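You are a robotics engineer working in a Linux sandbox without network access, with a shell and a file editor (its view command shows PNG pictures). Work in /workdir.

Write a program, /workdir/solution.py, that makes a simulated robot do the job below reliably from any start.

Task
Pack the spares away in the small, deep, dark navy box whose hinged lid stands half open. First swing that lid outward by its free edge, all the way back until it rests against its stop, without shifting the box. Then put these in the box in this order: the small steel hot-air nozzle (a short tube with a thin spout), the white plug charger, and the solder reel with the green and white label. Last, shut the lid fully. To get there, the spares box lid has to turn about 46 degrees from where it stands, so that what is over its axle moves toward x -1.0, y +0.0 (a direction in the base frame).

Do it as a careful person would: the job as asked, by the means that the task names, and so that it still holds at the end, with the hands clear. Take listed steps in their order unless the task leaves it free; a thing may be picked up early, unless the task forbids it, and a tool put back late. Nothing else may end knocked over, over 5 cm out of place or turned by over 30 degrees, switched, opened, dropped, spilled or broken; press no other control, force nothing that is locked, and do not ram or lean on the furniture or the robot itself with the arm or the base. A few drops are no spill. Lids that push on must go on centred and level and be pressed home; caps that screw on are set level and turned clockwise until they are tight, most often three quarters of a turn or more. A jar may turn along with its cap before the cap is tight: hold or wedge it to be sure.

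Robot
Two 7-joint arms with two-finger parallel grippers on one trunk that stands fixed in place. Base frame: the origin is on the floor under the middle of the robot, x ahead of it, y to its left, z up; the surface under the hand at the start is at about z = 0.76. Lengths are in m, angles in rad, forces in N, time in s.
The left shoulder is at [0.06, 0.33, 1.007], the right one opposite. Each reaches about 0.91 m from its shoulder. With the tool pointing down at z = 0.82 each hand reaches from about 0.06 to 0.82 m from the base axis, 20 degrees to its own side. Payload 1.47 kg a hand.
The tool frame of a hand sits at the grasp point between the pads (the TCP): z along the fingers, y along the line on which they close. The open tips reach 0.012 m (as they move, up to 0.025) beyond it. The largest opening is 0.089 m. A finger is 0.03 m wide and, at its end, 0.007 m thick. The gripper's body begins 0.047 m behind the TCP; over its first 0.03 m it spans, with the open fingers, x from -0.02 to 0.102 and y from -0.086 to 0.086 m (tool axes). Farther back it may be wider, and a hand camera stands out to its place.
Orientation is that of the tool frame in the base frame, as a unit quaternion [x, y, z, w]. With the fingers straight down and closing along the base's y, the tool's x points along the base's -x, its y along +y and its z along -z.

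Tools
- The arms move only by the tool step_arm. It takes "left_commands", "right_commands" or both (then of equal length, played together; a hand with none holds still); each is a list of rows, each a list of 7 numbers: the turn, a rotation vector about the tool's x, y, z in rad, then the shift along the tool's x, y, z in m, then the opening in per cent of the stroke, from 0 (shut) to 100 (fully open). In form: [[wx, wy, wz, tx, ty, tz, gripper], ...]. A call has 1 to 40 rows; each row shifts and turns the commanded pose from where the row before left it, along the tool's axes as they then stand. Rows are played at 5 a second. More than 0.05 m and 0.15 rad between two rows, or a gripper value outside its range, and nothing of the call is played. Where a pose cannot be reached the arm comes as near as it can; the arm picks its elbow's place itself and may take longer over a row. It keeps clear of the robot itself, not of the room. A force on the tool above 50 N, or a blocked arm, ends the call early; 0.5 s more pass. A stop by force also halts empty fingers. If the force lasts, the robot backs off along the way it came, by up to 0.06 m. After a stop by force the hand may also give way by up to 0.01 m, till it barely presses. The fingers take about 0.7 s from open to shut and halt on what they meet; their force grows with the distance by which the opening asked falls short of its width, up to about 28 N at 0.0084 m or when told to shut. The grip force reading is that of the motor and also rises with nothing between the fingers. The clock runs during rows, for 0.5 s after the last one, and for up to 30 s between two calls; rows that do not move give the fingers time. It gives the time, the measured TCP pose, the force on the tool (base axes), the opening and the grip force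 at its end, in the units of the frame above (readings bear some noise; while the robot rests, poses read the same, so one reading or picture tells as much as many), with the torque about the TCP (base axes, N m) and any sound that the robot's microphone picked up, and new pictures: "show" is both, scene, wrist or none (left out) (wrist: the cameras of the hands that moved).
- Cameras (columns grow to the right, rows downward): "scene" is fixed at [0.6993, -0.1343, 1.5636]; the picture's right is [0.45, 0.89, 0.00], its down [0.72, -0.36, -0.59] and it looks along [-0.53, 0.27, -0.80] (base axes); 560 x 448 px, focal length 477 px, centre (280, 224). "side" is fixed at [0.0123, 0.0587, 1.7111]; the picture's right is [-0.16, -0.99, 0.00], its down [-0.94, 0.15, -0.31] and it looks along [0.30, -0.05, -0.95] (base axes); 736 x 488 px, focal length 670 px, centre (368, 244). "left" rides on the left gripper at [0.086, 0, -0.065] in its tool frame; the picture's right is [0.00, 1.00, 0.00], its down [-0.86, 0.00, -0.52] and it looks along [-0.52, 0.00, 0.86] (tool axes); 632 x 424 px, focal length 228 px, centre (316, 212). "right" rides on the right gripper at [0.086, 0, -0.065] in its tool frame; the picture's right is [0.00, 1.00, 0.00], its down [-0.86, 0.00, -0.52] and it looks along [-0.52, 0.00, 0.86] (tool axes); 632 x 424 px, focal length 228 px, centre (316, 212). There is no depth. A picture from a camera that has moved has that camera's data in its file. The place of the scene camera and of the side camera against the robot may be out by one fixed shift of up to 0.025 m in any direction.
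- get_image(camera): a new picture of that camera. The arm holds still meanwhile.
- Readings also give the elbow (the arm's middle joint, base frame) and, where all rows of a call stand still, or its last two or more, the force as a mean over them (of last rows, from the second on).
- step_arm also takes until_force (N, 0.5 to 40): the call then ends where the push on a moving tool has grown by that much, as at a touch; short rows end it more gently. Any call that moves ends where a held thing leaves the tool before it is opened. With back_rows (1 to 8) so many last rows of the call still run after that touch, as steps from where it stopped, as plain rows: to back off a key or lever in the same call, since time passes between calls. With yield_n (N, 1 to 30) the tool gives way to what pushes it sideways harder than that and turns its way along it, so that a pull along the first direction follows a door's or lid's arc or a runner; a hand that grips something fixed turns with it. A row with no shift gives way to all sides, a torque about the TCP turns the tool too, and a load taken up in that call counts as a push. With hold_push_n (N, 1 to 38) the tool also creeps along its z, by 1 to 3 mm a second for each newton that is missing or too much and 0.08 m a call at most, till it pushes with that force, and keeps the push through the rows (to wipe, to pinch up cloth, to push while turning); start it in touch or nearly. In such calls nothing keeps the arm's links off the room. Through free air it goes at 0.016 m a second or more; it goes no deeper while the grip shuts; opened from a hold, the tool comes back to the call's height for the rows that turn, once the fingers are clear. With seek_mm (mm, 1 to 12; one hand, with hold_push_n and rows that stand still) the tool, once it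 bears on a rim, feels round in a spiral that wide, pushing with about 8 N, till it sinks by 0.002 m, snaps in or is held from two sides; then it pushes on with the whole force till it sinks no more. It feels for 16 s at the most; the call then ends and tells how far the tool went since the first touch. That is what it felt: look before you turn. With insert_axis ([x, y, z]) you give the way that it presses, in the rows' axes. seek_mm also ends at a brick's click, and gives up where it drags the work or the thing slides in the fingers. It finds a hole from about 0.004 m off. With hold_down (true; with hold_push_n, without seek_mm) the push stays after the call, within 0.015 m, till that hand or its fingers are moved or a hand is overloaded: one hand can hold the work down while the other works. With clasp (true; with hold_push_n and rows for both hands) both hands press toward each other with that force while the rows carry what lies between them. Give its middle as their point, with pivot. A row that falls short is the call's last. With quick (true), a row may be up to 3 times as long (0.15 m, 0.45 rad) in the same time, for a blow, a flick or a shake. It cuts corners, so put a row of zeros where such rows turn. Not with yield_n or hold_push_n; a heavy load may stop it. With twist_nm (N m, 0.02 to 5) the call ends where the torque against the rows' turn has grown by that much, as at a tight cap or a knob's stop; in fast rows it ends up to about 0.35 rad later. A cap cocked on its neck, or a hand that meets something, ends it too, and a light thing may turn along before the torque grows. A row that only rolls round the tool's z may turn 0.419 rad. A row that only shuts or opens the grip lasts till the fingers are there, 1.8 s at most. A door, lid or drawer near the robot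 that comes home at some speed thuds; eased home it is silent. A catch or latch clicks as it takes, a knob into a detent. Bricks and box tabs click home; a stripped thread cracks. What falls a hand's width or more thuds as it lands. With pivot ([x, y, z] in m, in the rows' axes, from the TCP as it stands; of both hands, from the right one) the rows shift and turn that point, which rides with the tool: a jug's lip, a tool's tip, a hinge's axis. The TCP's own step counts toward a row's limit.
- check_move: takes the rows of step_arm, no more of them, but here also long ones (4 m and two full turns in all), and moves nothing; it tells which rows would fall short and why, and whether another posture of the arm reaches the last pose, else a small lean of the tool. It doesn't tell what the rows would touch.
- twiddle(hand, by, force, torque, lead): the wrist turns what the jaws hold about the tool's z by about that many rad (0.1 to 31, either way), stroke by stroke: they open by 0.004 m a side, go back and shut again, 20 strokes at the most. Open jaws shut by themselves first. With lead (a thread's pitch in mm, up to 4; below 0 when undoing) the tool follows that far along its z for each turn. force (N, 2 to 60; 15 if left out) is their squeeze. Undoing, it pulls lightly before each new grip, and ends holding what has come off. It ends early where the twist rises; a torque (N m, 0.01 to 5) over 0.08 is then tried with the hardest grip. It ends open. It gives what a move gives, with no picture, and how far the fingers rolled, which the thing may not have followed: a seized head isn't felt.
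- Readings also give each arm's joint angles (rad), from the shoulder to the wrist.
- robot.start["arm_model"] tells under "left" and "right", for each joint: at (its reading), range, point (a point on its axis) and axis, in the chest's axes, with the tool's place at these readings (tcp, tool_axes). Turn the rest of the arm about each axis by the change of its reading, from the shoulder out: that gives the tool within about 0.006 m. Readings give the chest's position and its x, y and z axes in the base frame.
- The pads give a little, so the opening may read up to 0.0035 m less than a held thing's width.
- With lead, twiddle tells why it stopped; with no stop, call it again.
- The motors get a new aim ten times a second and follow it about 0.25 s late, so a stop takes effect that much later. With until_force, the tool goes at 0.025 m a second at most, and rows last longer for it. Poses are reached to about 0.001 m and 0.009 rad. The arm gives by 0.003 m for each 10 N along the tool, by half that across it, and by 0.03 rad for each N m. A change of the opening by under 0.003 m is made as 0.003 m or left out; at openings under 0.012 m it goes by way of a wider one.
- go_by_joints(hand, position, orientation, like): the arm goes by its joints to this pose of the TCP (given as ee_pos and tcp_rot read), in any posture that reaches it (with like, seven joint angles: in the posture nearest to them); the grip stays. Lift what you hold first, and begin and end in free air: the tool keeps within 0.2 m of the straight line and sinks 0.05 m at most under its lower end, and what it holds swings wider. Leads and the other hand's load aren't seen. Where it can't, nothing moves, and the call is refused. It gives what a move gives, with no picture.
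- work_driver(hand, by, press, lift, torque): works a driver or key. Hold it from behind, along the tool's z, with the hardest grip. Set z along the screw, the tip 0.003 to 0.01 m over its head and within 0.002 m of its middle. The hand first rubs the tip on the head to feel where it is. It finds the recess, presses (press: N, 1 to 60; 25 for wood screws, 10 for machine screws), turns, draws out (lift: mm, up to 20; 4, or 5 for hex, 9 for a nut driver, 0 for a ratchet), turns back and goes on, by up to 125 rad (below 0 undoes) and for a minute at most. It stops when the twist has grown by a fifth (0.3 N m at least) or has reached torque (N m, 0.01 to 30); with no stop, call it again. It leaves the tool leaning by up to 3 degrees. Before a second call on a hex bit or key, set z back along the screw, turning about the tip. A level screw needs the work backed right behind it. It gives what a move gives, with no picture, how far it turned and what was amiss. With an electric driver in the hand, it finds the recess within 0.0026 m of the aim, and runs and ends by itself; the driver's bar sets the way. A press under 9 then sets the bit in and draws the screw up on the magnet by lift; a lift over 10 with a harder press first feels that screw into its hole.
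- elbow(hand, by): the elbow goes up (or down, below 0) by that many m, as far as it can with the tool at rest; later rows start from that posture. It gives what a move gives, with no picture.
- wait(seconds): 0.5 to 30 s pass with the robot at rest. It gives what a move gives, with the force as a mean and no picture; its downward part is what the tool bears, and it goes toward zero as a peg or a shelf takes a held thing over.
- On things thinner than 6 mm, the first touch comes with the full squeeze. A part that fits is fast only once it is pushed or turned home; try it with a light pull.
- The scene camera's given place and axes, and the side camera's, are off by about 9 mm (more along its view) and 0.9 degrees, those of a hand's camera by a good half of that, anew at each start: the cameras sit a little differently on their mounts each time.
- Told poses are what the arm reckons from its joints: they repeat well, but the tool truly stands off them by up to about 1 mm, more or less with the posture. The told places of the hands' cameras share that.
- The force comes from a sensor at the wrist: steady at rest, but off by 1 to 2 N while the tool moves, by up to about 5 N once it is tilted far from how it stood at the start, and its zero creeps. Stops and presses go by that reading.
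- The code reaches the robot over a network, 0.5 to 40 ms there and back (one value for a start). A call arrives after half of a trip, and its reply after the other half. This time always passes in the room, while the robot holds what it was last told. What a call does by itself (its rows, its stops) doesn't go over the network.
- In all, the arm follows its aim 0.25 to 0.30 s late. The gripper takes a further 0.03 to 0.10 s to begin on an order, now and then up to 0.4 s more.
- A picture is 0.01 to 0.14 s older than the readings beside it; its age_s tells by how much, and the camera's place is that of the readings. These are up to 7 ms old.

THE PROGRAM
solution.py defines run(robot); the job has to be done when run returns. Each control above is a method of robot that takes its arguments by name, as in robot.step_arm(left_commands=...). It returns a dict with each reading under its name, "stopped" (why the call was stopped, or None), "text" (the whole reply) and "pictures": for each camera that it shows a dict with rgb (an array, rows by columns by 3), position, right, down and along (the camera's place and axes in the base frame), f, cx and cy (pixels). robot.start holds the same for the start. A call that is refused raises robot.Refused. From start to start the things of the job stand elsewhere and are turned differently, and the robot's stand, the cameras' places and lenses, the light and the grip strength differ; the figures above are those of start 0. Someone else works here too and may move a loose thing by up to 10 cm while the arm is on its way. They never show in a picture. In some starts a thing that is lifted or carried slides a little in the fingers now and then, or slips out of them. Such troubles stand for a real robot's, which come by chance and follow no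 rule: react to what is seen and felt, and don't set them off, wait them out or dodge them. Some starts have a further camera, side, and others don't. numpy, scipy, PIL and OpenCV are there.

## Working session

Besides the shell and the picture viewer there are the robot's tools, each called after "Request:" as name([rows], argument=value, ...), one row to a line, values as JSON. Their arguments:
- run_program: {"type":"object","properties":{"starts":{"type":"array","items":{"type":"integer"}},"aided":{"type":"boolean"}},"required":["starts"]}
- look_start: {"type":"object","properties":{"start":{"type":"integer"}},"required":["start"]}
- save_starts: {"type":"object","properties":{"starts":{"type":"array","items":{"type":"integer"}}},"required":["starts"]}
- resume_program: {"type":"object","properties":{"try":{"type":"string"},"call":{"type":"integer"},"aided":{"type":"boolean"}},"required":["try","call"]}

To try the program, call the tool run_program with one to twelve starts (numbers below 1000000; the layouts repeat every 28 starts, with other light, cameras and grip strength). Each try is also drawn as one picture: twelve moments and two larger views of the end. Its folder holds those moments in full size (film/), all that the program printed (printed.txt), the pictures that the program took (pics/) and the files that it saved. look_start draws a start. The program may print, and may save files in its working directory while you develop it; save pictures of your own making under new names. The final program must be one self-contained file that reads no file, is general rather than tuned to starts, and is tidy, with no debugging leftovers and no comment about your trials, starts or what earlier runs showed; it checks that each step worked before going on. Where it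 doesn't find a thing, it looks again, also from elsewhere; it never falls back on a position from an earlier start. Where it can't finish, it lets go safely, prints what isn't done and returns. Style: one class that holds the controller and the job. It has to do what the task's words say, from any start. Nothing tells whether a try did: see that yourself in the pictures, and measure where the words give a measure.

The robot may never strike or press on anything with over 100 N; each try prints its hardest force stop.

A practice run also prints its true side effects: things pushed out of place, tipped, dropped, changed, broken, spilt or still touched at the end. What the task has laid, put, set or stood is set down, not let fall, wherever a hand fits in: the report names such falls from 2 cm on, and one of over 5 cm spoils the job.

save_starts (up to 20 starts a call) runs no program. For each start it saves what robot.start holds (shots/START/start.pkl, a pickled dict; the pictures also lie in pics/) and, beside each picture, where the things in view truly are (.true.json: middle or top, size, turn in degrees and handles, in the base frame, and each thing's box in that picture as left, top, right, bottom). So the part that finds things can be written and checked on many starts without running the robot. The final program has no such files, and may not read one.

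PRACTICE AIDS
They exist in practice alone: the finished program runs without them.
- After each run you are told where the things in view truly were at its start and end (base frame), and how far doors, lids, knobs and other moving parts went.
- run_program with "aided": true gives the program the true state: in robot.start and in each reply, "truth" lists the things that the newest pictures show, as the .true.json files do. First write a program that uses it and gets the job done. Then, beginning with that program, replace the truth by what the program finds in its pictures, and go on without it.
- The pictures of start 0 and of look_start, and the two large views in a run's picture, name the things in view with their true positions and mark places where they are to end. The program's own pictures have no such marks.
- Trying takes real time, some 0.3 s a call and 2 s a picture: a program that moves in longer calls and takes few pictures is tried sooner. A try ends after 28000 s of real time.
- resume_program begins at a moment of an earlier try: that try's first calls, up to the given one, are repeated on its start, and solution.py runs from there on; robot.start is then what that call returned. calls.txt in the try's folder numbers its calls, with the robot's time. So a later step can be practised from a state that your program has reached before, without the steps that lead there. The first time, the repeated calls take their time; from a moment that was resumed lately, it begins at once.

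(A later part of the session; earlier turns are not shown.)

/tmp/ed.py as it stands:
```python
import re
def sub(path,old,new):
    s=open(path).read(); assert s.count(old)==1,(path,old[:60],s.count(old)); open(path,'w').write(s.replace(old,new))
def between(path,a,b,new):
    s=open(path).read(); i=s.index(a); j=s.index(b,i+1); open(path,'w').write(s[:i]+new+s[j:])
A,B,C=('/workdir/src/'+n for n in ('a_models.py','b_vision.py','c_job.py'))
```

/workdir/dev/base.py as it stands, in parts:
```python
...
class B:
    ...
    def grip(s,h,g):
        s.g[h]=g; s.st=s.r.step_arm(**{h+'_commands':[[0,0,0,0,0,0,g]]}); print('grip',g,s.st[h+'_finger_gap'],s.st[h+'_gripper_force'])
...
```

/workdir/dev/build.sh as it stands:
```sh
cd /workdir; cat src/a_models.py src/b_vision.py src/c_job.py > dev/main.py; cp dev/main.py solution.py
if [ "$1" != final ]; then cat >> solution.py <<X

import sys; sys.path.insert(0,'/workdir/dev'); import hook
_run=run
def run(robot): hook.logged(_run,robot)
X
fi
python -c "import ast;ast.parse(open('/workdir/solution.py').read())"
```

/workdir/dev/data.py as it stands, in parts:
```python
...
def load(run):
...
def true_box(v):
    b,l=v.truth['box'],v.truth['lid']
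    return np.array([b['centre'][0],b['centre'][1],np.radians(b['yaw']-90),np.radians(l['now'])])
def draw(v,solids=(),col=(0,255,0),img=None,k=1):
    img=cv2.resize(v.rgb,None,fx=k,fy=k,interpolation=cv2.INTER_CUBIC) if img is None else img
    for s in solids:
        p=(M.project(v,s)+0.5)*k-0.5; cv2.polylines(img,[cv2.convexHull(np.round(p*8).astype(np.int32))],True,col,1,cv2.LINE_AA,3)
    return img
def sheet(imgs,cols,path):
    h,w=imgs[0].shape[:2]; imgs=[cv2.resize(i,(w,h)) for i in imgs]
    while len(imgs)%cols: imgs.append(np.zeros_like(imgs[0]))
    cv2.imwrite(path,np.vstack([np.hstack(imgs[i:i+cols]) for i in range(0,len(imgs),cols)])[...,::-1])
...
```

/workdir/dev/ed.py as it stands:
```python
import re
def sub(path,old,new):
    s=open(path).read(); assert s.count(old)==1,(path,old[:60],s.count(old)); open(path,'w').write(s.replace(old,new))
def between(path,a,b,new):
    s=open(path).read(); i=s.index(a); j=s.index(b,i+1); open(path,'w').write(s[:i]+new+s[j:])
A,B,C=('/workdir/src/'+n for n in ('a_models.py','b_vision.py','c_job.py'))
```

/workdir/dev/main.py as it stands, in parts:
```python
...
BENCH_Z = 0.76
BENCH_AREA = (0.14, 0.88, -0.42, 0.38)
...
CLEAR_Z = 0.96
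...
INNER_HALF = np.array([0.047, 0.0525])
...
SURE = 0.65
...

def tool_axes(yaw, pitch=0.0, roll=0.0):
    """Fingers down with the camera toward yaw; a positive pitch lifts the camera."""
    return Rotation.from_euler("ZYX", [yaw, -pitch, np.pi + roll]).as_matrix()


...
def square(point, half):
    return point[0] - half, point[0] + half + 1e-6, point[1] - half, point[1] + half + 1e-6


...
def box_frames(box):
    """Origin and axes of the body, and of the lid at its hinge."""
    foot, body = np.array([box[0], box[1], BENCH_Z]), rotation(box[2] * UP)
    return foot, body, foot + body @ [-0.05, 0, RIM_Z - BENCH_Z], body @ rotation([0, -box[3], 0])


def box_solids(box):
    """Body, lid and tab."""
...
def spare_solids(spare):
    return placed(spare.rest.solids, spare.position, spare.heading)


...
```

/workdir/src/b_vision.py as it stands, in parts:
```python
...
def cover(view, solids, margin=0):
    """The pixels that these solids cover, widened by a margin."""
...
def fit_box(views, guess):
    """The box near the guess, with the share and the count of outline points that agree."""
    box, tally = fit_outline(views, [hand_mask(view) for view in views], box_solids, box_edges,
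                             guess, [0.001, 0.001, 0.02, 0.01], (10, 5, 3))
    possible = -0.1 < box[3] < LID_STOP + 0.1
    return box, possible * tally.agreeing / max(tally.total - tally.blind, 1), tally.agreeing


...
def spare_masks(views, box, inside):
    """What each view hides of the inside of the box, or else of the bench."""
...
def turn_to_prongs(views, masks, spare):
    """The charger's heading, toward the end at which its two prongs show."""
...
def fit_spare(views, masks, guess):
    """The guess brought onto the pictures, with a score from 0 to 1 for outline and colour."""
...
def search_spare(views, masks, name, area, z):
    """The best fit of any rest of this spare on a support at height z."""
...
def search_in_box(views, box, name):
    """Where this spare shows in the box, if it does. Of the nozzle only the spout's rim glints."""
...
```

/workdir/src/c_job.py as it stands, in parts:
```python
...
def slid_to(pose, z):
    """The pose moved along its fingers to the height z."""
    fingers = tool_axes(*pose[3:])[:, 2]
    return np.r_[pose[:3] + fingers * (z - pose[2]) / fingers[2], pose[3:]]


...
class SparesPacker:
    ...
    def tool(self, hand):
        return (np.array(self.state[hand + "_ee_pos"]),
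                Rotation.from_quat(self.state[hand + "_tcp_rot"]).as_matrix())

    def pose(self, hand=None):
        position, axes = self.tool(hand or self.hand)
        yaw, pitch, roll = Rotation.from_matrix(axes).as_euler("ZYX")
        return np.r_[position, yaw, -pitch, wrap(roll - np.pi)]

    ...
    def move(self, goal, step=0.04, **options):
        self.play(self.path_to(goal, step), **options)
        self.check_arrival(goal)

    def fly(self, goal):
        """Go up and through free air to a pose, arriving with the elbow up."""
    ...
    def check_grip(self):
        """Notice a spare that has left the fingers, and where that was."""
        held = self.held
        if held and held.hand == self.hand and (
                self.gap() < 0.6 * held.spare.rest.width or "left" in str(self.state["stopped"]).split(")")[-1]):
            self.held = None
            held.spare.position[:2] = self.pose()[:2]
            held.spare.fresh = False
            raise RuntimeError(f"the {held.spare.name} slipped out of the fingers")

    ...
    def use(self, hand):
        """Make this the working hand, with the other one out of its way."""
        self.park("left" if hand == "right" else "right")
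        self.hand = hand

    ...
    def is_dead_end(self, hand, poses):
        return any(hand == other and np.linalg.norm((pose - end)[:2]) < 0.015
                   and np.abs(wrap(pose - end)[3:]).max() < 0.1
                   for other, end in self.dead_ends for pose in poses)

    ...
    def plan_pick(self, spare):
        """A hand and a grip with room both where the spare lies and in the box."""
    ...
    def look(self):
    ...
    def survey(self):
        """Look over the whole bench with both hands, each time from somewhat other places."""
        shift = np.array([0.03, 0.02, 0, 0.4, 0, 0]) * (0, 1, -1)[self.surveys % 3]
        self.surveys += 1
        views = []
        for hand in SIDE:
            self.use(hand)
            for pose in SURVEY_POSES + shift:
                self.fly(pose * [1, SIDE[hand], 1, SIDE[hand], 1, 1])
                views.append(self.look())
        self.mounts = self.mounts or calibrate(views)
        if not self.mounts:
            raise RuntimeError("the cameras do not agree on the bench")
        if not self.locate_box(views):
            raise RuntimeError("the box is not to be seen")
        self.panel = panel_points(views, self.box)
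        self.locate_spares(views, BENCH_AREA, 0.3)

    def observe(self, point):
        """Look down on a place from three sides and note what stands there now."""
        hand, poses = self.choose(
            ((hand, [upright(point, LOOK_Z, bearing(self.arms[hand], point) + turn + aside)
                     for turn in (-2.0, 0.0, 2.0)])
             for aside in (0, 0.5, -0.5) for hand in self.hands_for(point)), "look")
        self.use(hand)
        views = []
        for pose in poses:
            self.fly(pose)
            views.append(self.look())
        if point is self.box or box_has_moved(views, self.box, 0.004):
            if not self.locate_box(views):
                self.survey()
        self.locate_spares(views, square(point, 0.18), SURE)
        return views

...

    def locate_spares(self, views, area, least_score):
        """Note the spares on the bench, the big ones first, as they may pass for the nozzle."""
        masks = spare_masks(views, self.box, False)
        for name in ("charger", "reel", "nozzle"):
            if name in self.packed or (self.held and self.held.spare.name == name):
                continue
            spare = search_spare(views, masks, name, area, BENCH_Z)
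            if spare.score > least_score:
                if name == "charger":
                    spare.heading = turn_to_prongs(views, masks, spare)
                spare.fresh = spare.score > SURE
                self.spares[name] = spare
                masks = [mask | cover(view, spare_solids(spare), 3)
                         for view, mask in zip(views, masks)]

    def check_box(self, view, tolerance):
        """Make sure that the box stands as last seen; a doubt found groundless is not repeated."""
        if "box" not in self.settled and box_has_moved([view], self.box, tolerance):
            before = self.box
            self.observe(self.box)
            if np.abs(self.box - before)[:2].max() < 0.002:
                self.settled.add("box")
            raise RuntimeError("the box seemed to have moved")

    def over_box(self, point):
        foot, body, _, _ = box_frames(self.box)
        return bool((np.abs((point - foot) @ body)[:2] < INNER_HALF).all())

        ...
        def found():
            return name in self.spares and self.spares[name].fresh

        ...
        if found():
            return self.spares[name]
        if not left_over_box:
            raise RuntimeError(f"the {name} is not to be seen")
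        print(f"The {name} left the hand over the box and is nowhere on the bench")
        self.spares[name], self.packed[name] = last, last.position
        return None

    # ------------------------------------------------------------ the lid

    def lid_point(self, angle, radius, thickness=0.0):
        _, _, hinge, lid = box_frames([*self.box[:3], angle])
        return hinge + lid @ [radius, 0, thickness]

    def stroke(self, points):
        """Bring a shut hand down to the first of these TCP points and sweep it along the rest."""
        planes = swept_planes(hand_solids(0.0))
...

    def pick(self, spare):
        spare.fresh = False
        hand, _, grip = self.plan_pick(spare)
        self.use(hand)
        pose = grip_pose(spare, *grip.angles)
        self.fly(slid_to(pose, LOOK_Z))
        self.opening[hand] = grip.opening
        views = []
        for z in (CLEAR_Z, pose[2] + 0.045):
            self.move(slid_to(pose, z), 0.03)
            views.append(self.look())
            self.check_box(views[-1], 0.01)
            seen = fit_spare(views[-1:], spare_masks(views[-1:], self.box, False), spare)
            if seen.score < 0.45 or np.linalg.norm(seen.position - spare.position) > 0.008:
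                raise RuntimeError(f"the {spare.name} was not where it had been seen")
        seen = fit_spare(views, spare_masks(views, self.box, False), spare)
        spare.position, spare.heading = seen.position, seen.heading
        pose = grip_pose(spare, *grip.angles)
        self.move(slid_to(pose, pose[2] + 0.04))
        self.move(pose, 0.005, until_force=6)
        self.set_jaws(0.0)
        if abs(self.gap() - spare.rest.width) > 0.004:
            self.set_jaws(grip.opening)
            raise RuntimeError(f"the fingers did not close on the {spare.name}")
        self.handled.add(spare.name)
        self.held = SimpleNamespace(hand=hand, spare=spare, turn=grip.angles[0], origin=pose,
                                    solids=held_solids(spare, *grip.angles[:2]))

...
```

```bash
cd /workdir; cat > /tmp/e.py <<'X'
import sys; sys.path.insert(0,'/workdir/dev')
from ed import *
sub(C,"self.locate_spares(views, BENCH_AREA, 0.3)","self.locate_spares(views)")
sub(C,"self.locate_spares(views, square(point, 0.18), SURE)","self.locate_spares(views, point)")
between(C,'    def locate_spares','    def check_box','''    def locate_spares(self, views, point=None):
        """Note the spares on the bench, the big ones first, as they may pass for the nozzle.

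        A place is exact enough to grip at if a survey gave it, or views from right above it.
        """
        masks = spare_masks(views, self.box, False)
        area, least_score = (BENCH_AREA, 0.3) if point is None else (square(point, 0.18), SURE)
        for name in ("charger", "reel", "nozzle"):
            if name in self.packed or (self.held and self.held.spare.name == name):
                continue
            spare, known = search_spare(views, masks, name, area, BENCH_Z), self.spares.get(name)
            if spare.score < least_score:
                continue
            if name == "charger":
                spare.heading = turn_to_prongs(views, masks, spare)
            spare.exact = spare.score > SURE and (point is None or apart(spare.position, point) < 0.05)
            if spare.exact or not known or apart(spare.position, known.position) > 0.005:
                self.spares[name] = spare
            masks = [mask | cover(view, spare_solids(spare), 3) for view, mask in zip(views, masks)]

''')
sub(A,'''def tool_axes''','''def apart(a, b):
    """The distance between two places as seen from above."""
    return np.hypot(a[0] - b[0], a[1] - b[1])


def tool_axes''')
sub(C,"if np.abs(self.box - before)[:2].max() < 0.002:","if apart(self.box, before) < 0.002:")
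sub(C,"np.linalg.norm((pose - end)[:2]) < 0.015","apart(pose, end) < 0.015")
between(C,'    def over_box','    # ------------------------------------------------------------ the lid','''    def check_spare(self, view, spare):
        """The same for a spare that the hand is about to take."""
        seen = fit_spare([view], spare_masks([view], self.box, False), spare)
        if spare.name not in self.settled and (
                seen.score < 0.3 or apart(seen.position, spare.position) > 0.008):
            if self.home_in(spare.name) and apart(self.spares[spare.name].position, spare.position) < 0.003:
                self.settled.add(spare.name)
            raise RuntimeError(f"the {spare.name} seemed to have moved")

    def over_box(self, point):
        foot, body, _, _ = box_frames(self.box)
        return bool((np.abs((point - foot) @ body)[:2] < INNER_HALF).all())

    def home_in(self, name):
        """Look at a spare's supposed place, and at any better lead; tells whether it is found."""
        tried = None
        for _ in range(3):
            spare = self.spares.get(name)
            if spare is not tried and not spare.exact and not self.over_box(spare.position):
                self.observe(spare.position)
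            tried = spare
        return name in self.spares and self.spares[name].exact

    def find(self, name):
        """Look for a spare where it last was, in the box and all over the bench.

        Gives the spare if it is on the bench, and None if it is in the box.
        """
        last = self.spares.get(name)
        if self.home_in(name):
            return self.spares[name]
        if name in self.handled:
            inside = search_in_box(self.observe(self.box), self.box, name)
            if inside is not None:
                self.spares[name], self.packed[name] = last, inside
                return None
        self.survey()
        if self.home_in(name):
            return self.spares[name]
        if name not in self.handled or not self.over_box(last.position):
            raise RuntimeError(f"the {name} is not to be seen")
        print(f"The {name} left the hand over the box and is nowhere on the bench")
        self.spares[name], self.packed[name] = last, last.position
        return None

''')
between(C,'    def pick(','        self.move(pose, 0.005, until_force=6)','''    def pick(self, spare):
        spare.exact = False
        hand, (above, pose, *_), grip = self.plan_pick(spare)
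        self.use(hand)
        self.fly(above)
        self.opening[hand] = grip.opening
        for z in (CLEAR_Z, pose[2] + 0.04):
            self.move(slid_to(pose, z), 0.03)
            view = self.look()
            self.check_box(view, 0.008)
            self.check_spare(view, spare)
''')
sub(C,'held.spare.fresh = False','held.spare.exact = False')
X
python /tmp/e.py; grep -n fresh src/*; sh dev/build.sh
```

```text
(no output)
```

Request:
run_program(starts=[9,10,15,16,17,19,20,21,22,23,24,25], aided=true)

```text
start 9: the program ran to its end; ended at 201 s after 112 calls; force stops 0; side effects: none; picture: runs/013_start9/film.png
truly, at the start (base frame, m): spares box lid middle [0.4, -0.04, 0.877], turned to 53.8 degrees (shut 0.0, open 100.0); spare hot-air nozzle middle [0.251, -0.073, 0.777], turned -165.0 degrees; navy spares box middle [0.398, -0.018, 0.797], turned -174.0 degrees; plug charger middle [0.287, 0.208, 0.772], turned 140.0 degrees; solder reel middle [0.459, -0.115, 0.772], turned 9.0 degrees; soldering station plug middle [0.54, -0.242, 0.91], turned 0.0 degrees; soldering station cord middle [0.521, -0.279, 0.795]; soldering station middle [0.516, -0.405, 0.802], turned 90.0 degrees; iron power switch middle [0.576, -0.369, 0.812], turned to -12.0 degrees (shut -12.0, open 12.0); orange keypad flex middle [0.536, 0.159, 0.753], turned 162.0 degrees; opened phone housing middle [0.54, 0.18, 0.753], turned 170.0 degrees
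truly, at the end (base frame, m): spares box lid middle [0.398, -0.017, 0.838], turned to -0.0 degrees (shut 0.0, open 100.0); spare hot-air nozzle middle [0.434, 0.003, 0.781], turned 177.0 degrees; navy spares box middle [0.399, -0.018, 0.797], turned -174.0 degrees; plug charger middle [0.391, -0.029, 0.776], turned -124.0 degrees; solder reel middle [0.395, -0.024, 0.8], turned 95.0 degrees; soldering station middle [0.516, -0.405, 0.802], turned 90.0 degrees; soldering station plug middle [0.54, -0.242, 0.91], turned 0.0 degrees; brass wool tip cleaner middle [0.5, -0.505, 0.778], turned 90.0 degrees; iron power switch middle [0.576, -0.369, 0.812], turned to -12.0 degrees (shut -12.0, open 12.0); iron temperature knob middle [0.578, -0.429, 0.792], turned to 0.0 degrees (shut 0.0, open 270.0); soldering station cord middle [0.521, -0.279, 0.795]; plywood offcut middle [0.591, -0.548, 0.763], turned 100.0 degrees; soldering iron cord middle [0.567, -0.629, 0.769]
truly, parts that move: spares box lid turns from 0 (shut) to 100 (open) degrees: 53.8 at the start, -0 to 99.9 on the way, -0 at the end; iron power switch turns from -12 (shut) to 12 (open) degrees: -12 at the start, -12 to -12 on the way, -12 at the end; iron temperature knob turns from 0 (shut) to 270 (open) degrees: 0 at the start, 0 to 0 on the way, 0 at the end; tool case lid turns from 0 (shut) to 105 (open) degrees: -0 at the start, -0 to -0 on the way, -0 at the end; side cutters arm turns from 0 (shut) to 26 (open) degrees: -0 at the start, -0 to -0 on the way, -0 at the end

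start 10: the program ran to its end; ended at 209 s after 116 calls; force stops 0; side effects: none; picture: runs/013_start10/film.png
truly, at the start (base frame, m): spares box lid middle [0.376, -0.051, 0.877], turned to 53.8 degrees (shut 0.0, open 100.0); spare hot-air nozzle middle [0.242, 0.233, 0.777], turned 8.0 degrees; navy spares box middle [0.381, -0.029, 0.797], turned 167.0 degrees; plug charger middle [0.508, 0.211, 0.772], turned -48.0 degrees; solder reel middle [0.373, -0.181, 0.772], turned 170.0 degrees; soldering station plug middle [0.59, -0.242, 0.91], turned 0.0 degrees; soldering station cord middle [0.571, -0.279, 0.795]; soldering station middle [0.566, -0.405, 0.802], turned 90.0 degrees; orange keypad flex middle [0.586, 0.159, 0.753], turned 162.0 degrees; iron power switch middle [0.626, -0.369, 0.812], turned to -12.0 degrees (shut -12.0, open 12.0); opened phone housing middle [0.59, 0.18, 0.753], turned 170.0 degrees
truly, at the end (base frame, m): spares box lid middle [0.383, -0.026, 0.838], turned to -0.0 degrees (shut 0.0, open 100.0); spare hot-air nozzle middle [0.424, -0.018, 0.781], turned -19.0 degrees; navy spares box middle [0.383, -0.027, 0.797], turned 166.0 degrees; plug charger middle [0.372, -0.033, 0.776], turned -144.0 degrees; solder reel middle [0.383, -0.025, 0.8], turned -82.0 degrees; soldering station middle [0.566, -0.405, 0.802], turned 90.0 degrees; soldering station plug middle [0.59, -0.242, 0.91], turned 0.0 degrees; iron power switch middle [0.626, -0.369, 0.812], turned to -12.0 degrees (shut -12.0, open 12.0); soldering station cord middle [0.571, -0.279, 0.795]
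truly, parts that move: spares box lid turns from 0 (shut) to 100 (open) degrees: 53.8 at the start, -0 to 100 on the way, -0 at the end; iron power switch turns from -12 (shut) to 12 (open) degrees: -12 at the start, -12 to -12 on the way, -12 at the end; tool case lid turns from 0 (shut) to 105 (open) degrees: -0 at the start, -0 to -0 on the way, -0 at the end

start 15: the program ran to its end; ended at 46 s after 27 calls; force stops 0; side effects: none; picture: runs/013_start15/film.png
truly, at the start (base frame, m): spares box lid middle [0.384, -0.024, 0.877], turned to 53.8 degrees (shut 0.0, open 100.0); spare hot-air nozzle middle [0.328, 0.075, 0.777], turned 109.0 degrees; navy spares box middle [0.404, -0.035, 0.797], turned 61.0 degrees; plug charger middle [0.305, 0.148, 0.772], turned -103.0 degrees; solder reel middle [0.294, -0.011, 0.772], turned 93.0 degrees; soldering station plug middle [0.54, -0.292, 0.91], turned 0.0 degrees; soldering station cord middle [0.521, -0.329, 0.795]; opened phone housing middle [0.54, 0.13, 0.753], turned 170.0 degrees; orange keypad flex middle [0.536, 0.109, 0.753], turned 162.0 degrees
truly, at the end (base frame, m): spares box lid middle [0.349, -0.004, 0.884], turned to 99.9 degrees (shut 0.0, open 100.0); spare hot-air nozzle middle [0.328, 0.075, 0.777], turned 109.0 degrees; navy spares box middle [0.403, -0.035, 0.797], turned 61.0 degrees; plug charger middle [0.305, 0.148, 0.772], turned -103.0 degrees; solder reel middle [0.294, -0.011, 0.772], turned 93.0 degrees; soldering station middle [0.516, -0.455, 0.802], turned 90.0 degrees; brass wool tip cleaner middle [0.5, -0.555, 0.778], turned 90.0 degrees; iron power switch middle [0.576, -0.419, 0.812], turned to -12.0 degrees (shut -12.0,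 open 12.0); soldering station cord middle [0.521, -0.329, 0.795]; iron temperature knob middle [0.578, -0.479, 0.792], turned to 0.0 degrees (shut 0.0, open 270.0)
truly, parts that move: spares box lid turns from 0 (shut) to 100 (open) degrees: 53.8 at the start, 53.8 to 99.9 on the way, 99.9 at the end; iron power switch turns from -12 (shut) to 12 (open) degrees: -12 at the start, -12 to -12 on the way, -12 at the end; iron temperature knob turns from 0 (shut) to 270 (open) degrees: 0 at the start, 0 to 0 on the way, 0 at the end; tool case lid turns from 0 (shut) to 105 (open) degrees: -0 at the start, -0 to -0 on the way, -0 at the end
Setback (open the lid): the lid has fallen shut
NOT DONE: open the lid, pack the nozzle, pack the charger, pack the reel, shut the lid

start 16: the program ran to its end; ended at 216 s after 113 calls; force stops 0; side effects: none; picture: runs/013_start16/film.png
truly, at the start (base frame, m): spares box lid middle [0.424, 0.14, 0.877], turned to 53.8 degrees (shut 0.0, open 100.0); spare hot-air nozzle middle [0.297, -0.076, 0.777], turned 155.0 degrees; navy spares box middle [0.43, 0.162, 0.797], turned 164.0 degrees; plug charger middle [0.271, 0.188, 0.772], turned 163.0 degrees; solder reel middle [0.402, -0.131, 0.772], turned 56.0 degrees; soldering station cord middle [0.571, -0.279, 0.795]; opened phone housing middle [0.59, 0.18, 0.753], turned 170.0 degrees; orange keypad flex middle [0.586, 0.159, 0.753], turned 162.0 degrees
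truly, at the end (base frame, m): spares box lid middle [0.43, 0.161, 0.838], turned to -0.0 degrees (shut 0.0, open 100.0); spare hot-air nozzle middle [0.47, 0.166, 0.781], turned -162.0 degrees; navy spares box middle [0.43, 0.161, 0.797], turned 164.0 degrees; plug charger middle [0.427, 0.164, 0.776], turned 114.0 degrees; solder reel middle [0.431, 0.156, 0.8], turned 145.0 degrees; soldering station middle [0.566, -0.405, 0.802], turned 90.0 degrees; brass wool tip cleaner middle [0.55, -0.505, 0.778], turned 90.0 degrees; soldering station cord middle [0.571, -0.279, 0.795]
truly, parts that move: spares box lid turns from 0 (shut) to 100 (open) degrees: 53.8 at the start, -0 to 100 on the way, -0 at the end; tool case lid turns from 0 (shut) to 105 (open) degrees: -0 at the start, -0 to -0 on the way, -0 at the end; side cutters arm turns from 0 (shut) to 26 (open) degrees: -0 at the start, -0 to -0 on the way, -0 at the end; iron power switch turns from -12 (shut) to 12 (open) degrees: -12 at the start, -12 to -12 on the way, -12 at the end; iron temperature knob turns from 0 (shut) to 270 (open) degrees: 0 at the start, 0 to 0 on the way, 0 at the end

start 17: the program ran to its end; ended at 254 s after 138 calls; force stops 0; side effects: none; picture: runs/013_start17/film.png
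truly, at the start (base frame, m): spares box lid middle [0.384, -0.048, 0.877], turned to 53.8 degrees (shut 0.0, open 100.0); spare hot-air nozzle middle [0.29, 0.12, 0.777], turned -126.0 degrees; navy spares box middle [0.373, -0.028, 0.797], turned -150.0 degrees; plug charger middle [0.457, 0.167, 0.772], turned 101.0 degrees; solder reel middle [0.382, -0.169, 0.772], turned -96.0 degrees; soldering station plug middle [0.59, -0.242, 0.91], turned 0.0 degrees; soldering station cord middle [0.571, -0.279, 0.795]
truly, at the end (base frame, m): spares box lid middle [0.375, -0.027, 0.838], turned to -0.0 degrees (shut 0.0, open 100.0); spare hot-air nozzle middle [0.4, 0.008, 0.781], turned -52.0 degrees; navy spares box middle [0.375, -0.027, 0.797], turned -150.0 degrees; plug charger middle [0.372, -0.038, 0.776], turned -100.0 degrees; solder reel middle [0.375, -0.029, 0.8], turned 118.0 degrees; soldering station middle [0.566, -0.405, 0.802], turned 90.0 degrees; brass wool tip cleaner middle [0.55, -0.505, 0.778], turned 90.0 degrees; soldering station cord middle [0.571, -0.279, 0.795]
truly, parts that move: spares box lid turns from 0 (shut) to 100 (open) degrees: 53.8 at the start, -0 to 100 on the way, -0 at the end; tool case lid turns from 0 (shut) to 105 (open) degrees: -0 at the start, -0 to -0 on the way, -0 at the end; iron power switch turns from -12 (shut) to 12 (open) degrees: -12 at the start, -12 to -12 on the way, -12 at the end; side cutters arm turns from 0 (shut) to 26 (open) degrees: -0 at the start, -0 to -0 on the way, -0 at the end
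Setback (pack the nozzle): the fingers did not close on the nozzle

start 19: the program ran to its end; ended at 202 s after 113 calls; force stops 0; side effects: none; picture: runs/013_start19/film.png
truly, at the start (base frame, m): spares box lid middle [0.368, 0.016, 0.877], turned to 53.8 degrees (shut 0.0, open 100.0); spare hot-air nozzle middle [0.459, 0.01, 0.777], turned -30.0 degrees; navy spares box middle [0.36, -0.005, 0.797], turned -21.0 degrees; plug charger middle [0.211, 0.115, 0.772], turned 174.0 degrees; solder reel middle [0.386, -0.163, 0.772], turned -124.0 degrees; soldering station plug middle [0.54, -0.242, 0.91], turned 0.0 degrees; orange keypad flex middle [0.536, 0.159, 0.753], turned 162.0 degrees; opened phone housing middle [0.54, 0.18, 0.753], turned 170.0 degrees; soldering station cord middle [0.521, -0.279, 0.795]
truly, at the end (base frame, m): spares box lid middle [0.362, -0.003, 0.838], turned to -0.0 degrees (shut 0.0, open 100.0); spare hot-air nozzle middle [0.379, -0.042, 0.781], turned -59.0 degrees; navy spares box middle [0.362, -0.002, 0.797], turned -21.0 degrees; plug charger middle [0.357, -0.001, 0.776], turned -151.0 degrees; solder reel middle [0.36, -0.002, 0.8], turned -101.0 degrees; soldering station middle [0.516, -0.405, 0.802], turned 90.0 degrees; soldering station plug middle [0.54, -0.242, 0.91], turned 0.0 degrees; brass wool tip cleaner middle [0.5, -0.505, 0.778], turned 90.0 degrees; soldering station cord middle [0.521, -0.279, 0.795]; soldering iron cord middle [0.567, -0.629, 0.769]
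truly, parts that move: spares box lid turns from 0 (shut) to 100 (open) degrees: 53.8 at the start, -0 to 100 on the way, -0 at the end; tool case lid turns from 0 (shut) to 105 (open) degrees: -0 at the start, -0 to -0 on the way, -0 at the end; iron power switch turns from -12 (shut) to 12 (open) degrees: -12 at the start, -12 to -12 on the way, -12 at the end; side cutters arm turns from 0 (shut) to 26 (open) degrees: -0 at the start, -0 to -0 on the way, -0 at the end; syringe plunger slides from 0 (shut) to 45 (open) mm: 0 at the start, 0 to 0 on the way, 0 at the end

start 20: the program ran to its end; ended at 306 s after 167 calls; force stops 0; side effects: none; picture: runs/013_start20/film.png
truly, at the start (base frame, m): spares box lid middle [0.443, -0.086, 0.877], turned to 53.8 degrees (shut 0.0, open 100.0); spare hot-air nozzle middle [0.464, 0.129, 0.777], turned -24.0 degrees; navy spares box middle [0.445, -0.064, 0.797], turned 176.0 degrees; plug charger middle [0.265, 0.109, 0.772], turned -142.0 degrees; solder reel middle [0.275, -0.141, 0.772], turned -172.0 degrees; soldering station plug middle [0.59, -0.292, 0.91], turned 0.0 degrees; soldering station cord middle [0.571, -0.329, 0.795]
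truly, at the end (base frame, m): spares box lid middle [0.447, -0.063, 0.838], turned to -0.0 degrees (shut 0.0, open 100.0); spare hot-air nozzle middle [0.411, -0.044, 0.781], turned -34.0 degrees; navy spares box middle [0.447, -0.064, 0.797], turned 175.0 degrees; plug charger middle [0.456, -0.074, 0.776], turned -55.0 degrees; solder reel middle [0.447, -0.064, 0.8], turned -176.0 degrees; soldering station plug middle [0.59, -0.292, 0.91], turned 0.0 degrees; soldering station middle [0.566, -0.455, 0.802], turned 90.0 degrees; brass wool tip cleaner middle [0.55, -0.555, 0.778], turned 90.0 degrees; soldering station cord middle [0.571, -0.329, 0.795]; iron temperature knob middle [0.628, -0.479, 0.792], turned to 0.0 degrees (shut 0.0, open 270.0)
truly, parts that move: spares box lid turns from 0 (shut) to 100 (open) degrees: 53.8 at the start, -0 to 100 on the way, -0 at the end; iron temperature knob turns from 0 (shut) to 270 (open) degrees: 0 at the start, 0 to 0 on the way, 0 at the end; tool case lid turns from 0 (shut) to 105 (open) degrees: -0 at the start, -0 to -0 on the way, -0 at the end; iron power switch turns from -12 (shut) to 12 (open) degrees: -12 at the start, -12 to -12 on the way, -12 at the end; side cutters arm turns from 0 (shut) to 26 (open) degrees: -0 at the start, -0 to -0 on the way, -0 at the end
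Setback (pack the nozzle): the box seemed to have moved
Setback (pack the charger): the box seemed to have moved
Setback (pack the reel): the reel slipped out of the fingers

start 21: the program ran to its end; ended at 222 s after 117 calls; force stops 0; side effects: none; picture: runs/013_start21/film.png
truly, at the start (base frame, m): spares box lid middle [0.428, 0.042, 0.877], turned to 53.8 degrees (shut 0.0, open 100.0); spare hot-air nozzle middle [0.47, 0.154, 0.777], turned -50.0 degrees; navy spares box middle [0.448, 0.053, 0.797], turned 120.0 degrees; plug charger middle [0.29, -0.12, 0.772], turned 68.0 degrees; solder reel middle [0.453, -0.195, 0.772], turned 94.0 degrees; soldering station plug middle [0.59, -0.292, 0.91], turned 0.0 degrees; soldering station cord middle [0.571, -0.329, 0.795]; orange keypad flex middle [0.586, 0.108, 0.753], turned 162.0 degrees; opened phone housing middle [0.59, 0.13, 0.753], turned 170.0 degrees
truly, at the end (base frame, m): spares box lid middle [0.451, 0.051, 0.838], turned to -0.0 degrees (shut 0.0, open 100.0); spare hot-air nozzle middle [0.446, 0.092, 0.781], turned 158.0 degrees; navy spares box middle [0.45, 0.051, 0.797], turned 120.0 degrees; plug charger middle [0.448, 0.039, 0.776], turned -110.0 degrees; solder reel middle [0.452, 0.05, 0.8], turned 123.0 degrees; soldering station plug middle [0.59, -0.292, 0.91], turned 0.0 degrees; soldering station middle [0.566, -0.455, 0.802], turned 90.0 degrees; brass wool tip cleaner middle [0.55, -0.555, 0.778], turned 90.0 degrees; soldering station cord middle [0.571, -0.329, 0.795]
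truly, parts that move: spares box lid turns from 0 (shut) to 100 (open) degrees: 53.8 at the start, -0 to 100 on the way, -0 at the end; tool case lid turns from 0 (shut) to 105 (open) degrees: -0 at the start, -0 to -0 on the way, -0 at the end; iron power switch turns from -12 (shut) to 12 (open) degrees: -12 at the start, -12 to -12 on the way, -12 at the end; iron temperature knob turns from 0 (shut) to 270 (open) degrees: 0 at the start, 0 to 0 on the way, 0 at the end; side cutters arm turns from 0 (shut) to 26 (open) degrees: -0 at the start, -0 to -0 on the way, -0 at the end

start 22: the program ran to its end; ended at 201 s after 111 calls; force stops 0; side effects: none; picture: runs/013_start22/film.png
truly, at the start (base frame, m): spares box lid middle [0.518, 0.018, 0.877], turned to 53.8 degrees (shut 0.0, open 100.0); spare hot-air nozzle middle [0.436, 0.103, 0.777], turned -112.0 degrees; navy spares box middle [0.506, -0.001, 0.797], turned -32.0 degrees; plug charger middle [0.438, 0.158, 0.772], turned -164.0 degrees; solder reel middle [0.306, 0.08, 0.772], turned -34.0 degrees; soldering station plug middle [0.64, -0.192, 0.91], turned 0.0 degrees
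truly, at the end (base frame, m): spares box lid middle [0.507, -0.001, 0.838], turned to -0.0 degrees (shut 0.0, open 100.0); spare hot-air nozzle middle [0.466, 0.007, 0.781], turned -85.0 degrees; navy spares box middle [0.507, 0.0, 0.797], turned -32.0 degrees; plug charger middle [0.52, 0.004, 0.776], turned 18.0 degrees; solder reel middle [0.508, -0.001, 0.8], turned -21.0 degrees; brass wool tip cleaner middle [0.6, -0.455, 0.778], turned 90.0 degrees; soldering station middle [0.616, -0.355, 0.802], turned 90.0 degrees
truly, parts that move: spares box lid turns from 0 (shut) to 100 (open) degrees: 53.8 at the start, -0 to 100 on the way, -0 at the end; tool case lid turns from 0 (shut) to 105 (open) degrees: -0 at the start, -0 to -0 on the way, -0 at the end; iron power switch turns from -12 (shut) to 12 (open) degrees: -12 at the start, -12 to -12 on the way, -12 at the end; iron temperature knob turns from 0 (shut) to 270 (open) degrees: 0 at the start, 0 to 0 on the way, 0 at the end

start 23: the program ran to its end; ended at 297 s after 167 calls; force stops 0; side effects: none; picture: runs/013_start23/film.png
truly, at the start (base frame, m): spares box lid middle [0.234, 0.031, 0.877], turned to 53.8 degrees (shut 0.0, open 100.0); spare hot-air nozzle middle [0.441, 0.145, 0.777], turned 53.0 degrees; navy spares box middle [0.234, 0.008, 0.797], turned 1.0 degrees; plug charger middle [0.388, 0.201, 0.772], turned -17.0 degrees; solder reel middle [0.44, -0.04, 0.772], turned 161.0 degrees; soldering station plug middle [0.54, -0.192, 0.91], turned 0.0 degrees; soldering station cord middle [0.521, -0.229, 0.795]; soldering station middle [0.516, -0.355, 0.802], turned 90.0 degrees
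truly, at the end (base frame, m): spares box lid middle [0.235, 0.006, 0.838], turned to -0.0 degrees (shut 0.0, open 100.0); spare hot-air nozzle middle [0.272, -0.009, 0.781], turned 24.0 degrees; navy spares box middle [0.235, 0.006, 0.797], turned 1.0 degrees; plug charger middle [0.225, 0.016, 0.776], turned 131.0 degrees; solder reel middle [0.235, 0.005, 0.8], turned 132.0 degrees; soldering station middle [0.516, -0.355, 0.802], turned 90.0 degrees; brass wool tip cleaner middle [0.5, -0.455, 0.778], turned 90.0 degrees; soldering station plug middle [0.54, -0.192, 0.91], turned 0.0 degrees; soldering iron middle [0.478, -0.689, 0.793], turned 90.0 degrees; soldering iron cord middle [0.567, -0.579, 0.769]; soldering iron rest middle [0.478, -0.7, 0.781], turned 90.0 degrees; soldering station cord middle [0.521, -0.229, 0.795]
truly, parts that move: spares box lid turns from 0 (shut) to 100 (open) degrees: 53.8 at the start, -0 to 100 on the way, -0 at the end; tool case lid turns from 0 (shut) to 105 (open) degrees: -0 at the start, -0 to -0 on the way, -0 at the end; side cutters arm turns from 0 (shut) to 26 (open) degrees: -0 at the start, -0 to -0 on the way, -0 at the end; syringe plunger slides from 0 (shut) to 45 (open) mm: 0 at the start, 0 to 0 on the way, 0 at the end; iron power switch turns from -12 (shut) to 12 (open) degrees: -12 at the start, -12 to -12 on the way, -12 at the end; iron temperature knob turns from 0 (shut) to 270 (open) degrees: 0 at the start, 0 to 0 on the way, 0 at the end
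Setback (pack the charger): the box seemed to have moved
Setback (pack the charger): the charger slipped out of the fingers

start 24: the program ran to its end; ended at 232 s after 126 calls; force stops 0; side effects: none; picture: runs/013_start24/film.png
truly, at the start (base frame, m): spares box lid middle [0.45, 0.051, 0.877], turned to 53.8 degrees (shut 0.0, open 100.0); spare hot-air nozzle middle [0.542, 0.164, 0.777], turned -137.0 degrees; navy spares box middle [0.473, 0.049, 0.797], turned 86.0 degrees; plug charger middle [0.326, 0.14, 0.772], turned 95.0 degrees; solder reel middle [0.369, -0.2, 0.772], turned 6.0 degrees; soldering station cord middle [0.621, -0.329, 0.795]
truly, at the end (base frame, m): spares box lid middle [0.474, 0.049, 0.838], turned to -0.0 degrees (shut 0.0, open 100.0); spare hot-air nozzle middle [0.494, 0.087, 0.781], turned -141.0 degrees; navy spares box middle [0.473, 0.05, 0.797], turned 86.0 degrees; plug charger middle [0.462, 0.039, 0.776], turned -144.0 degrees; solder reel middle [0.467, 0.042, 0.8], turned 28.0 degrees
truly, parts that move: spares box lid turns from 0 (shut) to 100 (open) degrees: 53.8 at the start, -0 to 100 on the way, -0 at the end; tool case lid turns from 0 (shut) to 105 (open) degrees: -0 at the start, -0 to -0 on the way, -0 at the end; iron power switch turns from -12 (shut) to 12 (open) degrees: -12 at the start, -12 to -12 on the way, -12 at the end

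start 25: the program ran to its end; ended at 201 s after 112 calls; force stops 0; side effects: none; picture: runs/013_start25/film.png
truly, at the start (base frame, m): spares box lid middle [0.406, -0.02, 0.877], turned to 53.8 degrees (shut 0.0, open 100.0); spare hot-air nozzle middle [0.436, 0.195, 0.777], turned -6.0 degrees; navy spares box middle [0.417, -0.04, 0.797], turned 29.0 degrees; plug charger middle [0.501, 0.146, 0.772], turned -96.0 degrees; solder reel middle [0.496, -0.15, 0.772], turned -168.0 degrees; soldering station plug middle [0.64, -0.242, 0.91], turned 0.0 degrees; soldering station cord middle [0.621, -0.279, 0.795]; soldering station middle [0.616, -0.405, 0.802], turned 90.0 degrees
truly, at the end (base frame, m): spares box lid middle [0.418, -0.039, 0.838], turned to -0.0 degrees (shut 0.0, open 100.0); spare hot-air nozzle middle [0.393, -0.071, 0.781], turned -35.0 degrees; navy spares box middle [0.418, -0.039, 0.797], turned 29.0 degrees; plug charger middle [0.423, -0.025, 0.776], turned 79.0 degrees; solder reel middle [0.421, -0.038, 0.8], turned -169.0 degrees; soldering station middle [0.616, -0.405, 0.802], turned 90.0 degrees; soldering station plug middle [0.64, -0.242, 0.91], turned 0.0 degrees
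truly, parts that move: spares box lid turns from 0 (shut) to 100 (open) degrees: 53.8 at the start, -0 to 100 on the way, -0 at the end; tool case lid turns from 0 (shut) to 105 (open) degrees: -0 at the start, -0 to -0 on the way, -0 at the end; iron power switch turns from -12 (shut) to 12 (open) degrees: -12 at the start, -12 to -12 on the way, -12 at the end
```

```bash
cd /workdir
python dev/rep.py 013 | grep -v "^013_start[0-9]* *$" | sed -e 's/[a-z]* tilt [0-9]*@[0-9]* *//g' | cut -c1-520 | grep -v "^013_start[0-9]* *$"; python dev/rep.py -v 013_start20 013_start23 013_start17 013_start24| sed -e 's/{[^}]*}//g' | cut -c1-520
```

```text
013_start15 [(open the lid): the lid has fallen shut] [(open the lid): the lid has fallen shut] [(open the lid): the lid has fallen shut] [(open the lid): the lid has fallen shut] [(open the lid): the lid has fallen shut] [(open the lid): the lid has fallen shut] [(open the lid): the lid has fallen shut] [(open the lid): the lid has fallen shut] [NOT DONE: open the lid,pack the nozzle,pack the charger,pack the reel,shut the lid]
013_start17 nozzle moved 11@31 [(pack the nozzle): the fingers did not close on the nozzle] nozzle moved 71@38
013_start20 [(pack the nozzle): the box seemed to have moved] nozzle moved 9@45 nozzle moved 8@47 nozzle moved 7@49 [(pack the charger): the box seemed to have moved] {112 heard: thud} {112 pack/put_in_box/carry/rise/move stopped in row 7 (right hand): the held thing left the tool; the commanded pose is now the measured one} [(pack the reel): the reel slipped out of the fingers]
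013_start23 [(pack the charger): the box seemed to have moved] {75 pack/put_in_box/carry/rise/move stopped in row 5 (right hand): the held thing left the tool; the commanded pose is now the measured one} [(pack the charger): the charger slipped out of the fingers] {92 heard: thud} {92 pack/put_in_box/carry/rise/move stopped in row 9 (right hand): the held thing left the tool; the commanded pose is now the measured one} [(pack the charger): the charger slipped out of the fingers]
013_start20 BOX2@22open_lid+stroke n[5,1,31] n[4,0,30] n[5,0,31] n[5,0,31] [(pack the nozzle): the box seemed to have moved] nozzle moved 9@45 nozzle moved 8@47 nozzle moved 7@49 n[4,0,32] rel51.0 [(pack the charger): the box seemed to have moved] c[-14,1,23] rel34.6   [(pack the reel): the reel slipped out of the fingers] r[-1,0,18] rel53.1 F10:3.4 F3:3.8 F20:0.0* F3:0.0
013_start23 n[4,0,30] rel47.1 [(pack the charger): the box seemed to have moved]  [(pack the charger): the charger slipped out of the fingers]   [(pack the charger): the charger slipped out of the fingers] c[-14,0,24] rel35.7 r[-3,-1,16] rel52.3 F10:5.1 F3:5.3 F20:1.3* F3:1.6
013_start17 BOX1@22open_lid+stroke nozzle moved 11@31 [(pack the nozzle): the fingers did not close on the nozzle] nozzle moved 71@38 n[6,0,30] rel46.5 c[-13,0,27] rel39.3 r[-6,0,16] rel52.6 F10:4.5 F3:4.7 F20:0.8* F3:0.7
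013_start24 n[7,0,30] rel47.3 c[-17,0,23] rel35.4 r[-7,0,16] rel52.6 F10:1.6* F3:1.3
```

```bash
cd /workdir; cat > /tmp/a.py <<'X'
import sys,glob; sys.path.insert(0,'/workdir/dev')
from data import *
V=load('013_start15'); vs=V[-3:]; tb=true_box(vs[0]); ims=[]
for a in M.LID_GUESSES:
    f=M.fit_box(vs,[*tb[:3],a]); print(np.round(f[0],3),'%.2f %d'%f[1:])
for v in vs: ims.append(draw(v,M.box_solids(tb))[30:330,140:500])
sheet(ims,3,'/tmp/o.png')
X
python /tmp/a.py
```

```text
[ 0.404 -0.034 -0.513  0.01 ] 0.64 204
[ 0.404 -0.034 -0.512  0.01 ] 0.65 207
[ 0.404 -0.034 -0.513  0.009] 0.64 205
[ 0.402 -0.033 -0.511  1.512] 0.47 151
[ 0.405 -0.034 -0.511  1.718] 0.53 214
```

View /tmp/o.png

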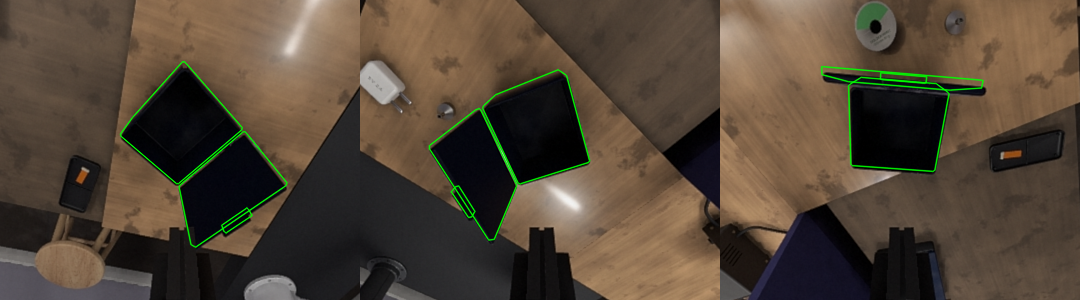

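```bash
cd /workdir; cat > /tmp/a.py <<'X'
import sys,glob; sys.path.insert(0,'/workdir/dev')
from data import *
np.set_printoptions(precision=1,suppress=True,linewidth=150)
for r in ('013_start15','013_start24'):
    V=load(r); s,calls=pickle.load(open('/workdir/runs/'+r+'/calls.pkl','rb')); m=pickle.load(open('/workdir/runs/'+r+'/mounts.pkl','rb'))
    print(r,{k:1e3*x for k,x in m.items()})
    for v in V[:10]:
        p=calls[v.n-1][2]['pictures'][v.hand]; tb=true_box(v)
        told=(v.told_eye-v.tcp)@v.tool; dr=M.Rotation.from_matrix(v.tool.T@v.told_axes).as_rotvec()
        b,sh,c=M.fit_box([v],tb)
        print(v.n,v.hand,'age',p.get('age_s'),'eye in tool',1e3*told,1e3*dr,'fit',1e3*(b-tb)[:2],np.degrees((b-tb)[2:]),'%.2f'%sh)
X
python /tmp/a.py
```

```text
013_start15 {'left': array([-1.8,  3.4,  1.5,  1. , -4.5,  6. ]), 'right': array([-1.7, -2. , -3.2,  4.6, -5.3, -4. ])}
3 left age 0.029 eye in tool [ 86.3   0.4 -64.6] [-425.  -428.8 1528.1] fit [2.9 1. ] [0.7 0.3] 0.83
5 left age 0.027 eye in tool [ 86.2  -0.5 -64.6] [-425.7 -424.6 1529.6] fit [-1.5  3.6] [-0.6 -0.3] 0.80
7 left age 0.022 eye in tool [ 86.7   0.2 -64.9] [-424.6 -425.1 1529.6] fit [-1.7 -2.3] [-0.1  0. ] 0.93
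10 right age 0.022 eye in tool [ 86.4   0.6 -64.3] [-426.7 -427.9 1527.8] fit [4.7 1.3] [0.2 0.2] 0.99
12 right age 0.036 eye in tool [ 86.4   0.1 -64.4] [-429.1 -425.9 1529.8] fit [ 1.6 -3.7] [-0.2  0.1] 1.00
14 right age 0.021 eye in tool [ 85.9  -0.6 -64.2] [-425.7 -425.7 1527.5] fit [-2.   0.1] [-0.1  1. ] 0.96
17 right age 0.038 eye in tool [ 86.1  -0.2 -64.4] [-423.5 -425.6 1529.3] fit [-4.8  2.6] [-0.1 -0.9] 0.75
22 right age 0.039 eye in tool [ 86.    0.2 -64.4] [-423.6 -426.1 1529.8] fit [-0.8  2.6] [-0.6  1.8] 0.88
24 right age 0.031 eye in tool [ 86.5  -0.1 -64.2] [-426.2 -426.3 1529. ] fit [-0.9 -3.2] [-0.4  1.5] 0.97
26 right age 0.023 eye in tool [ 86.4   0.1 -64.3] [-426.3 -428.1 1529. ] fit [ 4.7 -1.3] [-0.4  0.7] 0.94
013_start24 {'left': array([ 3.2,  1.9, -4. ,  1.9, 19. , -8.8]), 'right': array([  3.1,  -0.4, -10.3,   2.9,  -3.7,  -6.8])}
3 left age 0.085 eye in tool [ 86.6  -0.1 -65. ] [-426.4 -427.  1527.4] fit [-0.  -0.4] [ 0.2 -1.3] 0.92
5 left age 0.081 eye in tool [ 86.4   0.  -64.8] [-424.4 -426.4 1526.8] fit [ 0.6 -1.4] [ 0.1 -0.2] 0.97
7 left age 0.097 eye in tool [ 86.2   0.3 -64.7] [-424.6 -425.6 1528.9] fit [-0.4  0.2] [ 1.  -0.6] 0.78
10 right age 0.084 eye in tool [ 85.1  -0.2 -62.6] [-424.5 -426.4 1527.9] fit [ 0.6 -1.6] [ 0.4 -1.9] 1.00
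12 right age 0.08 eye in tool [ 84.9   0.6 -62.7] [-425.2 -427.  1528.9] fit [ 1.2 -0.7] [0.3 0.3] 0.82
14 right age 0.086 eye in tool [ 85.6   0.1 -62.6] [-426.4 -425.1 1528.1] fit [-1.3  1.4] [  -0.2 -143.6] 0.00
17 right age 0.082 eye in tool [ 85.8   0.3 -62.8] [-427.2 -425.3 1529.4] fit [1.6 0.7] [-0.1 -0. ] 0.75
22 right age 0.1 eye in tool [ 85.7  -0.2 -62.7] [-424.1 -425.4 1527.7] fit [1.9 2.1] [ 0.8 -1.2] 0.90
24 right age 0.08 eye in tool [ 85.1   0.3 -62.5] [-427.1 -424.3 1528.8] fit [-1.1 -0.4] [ 0.3 -2.3] 0.95
26 right age 0.093 eye in tool [ 85.   -0.3 -62.4] [-426.2 -427.3 1526.6] fit [ 2.2 -1.7] [ 0.2 -0.4] 0.91
```

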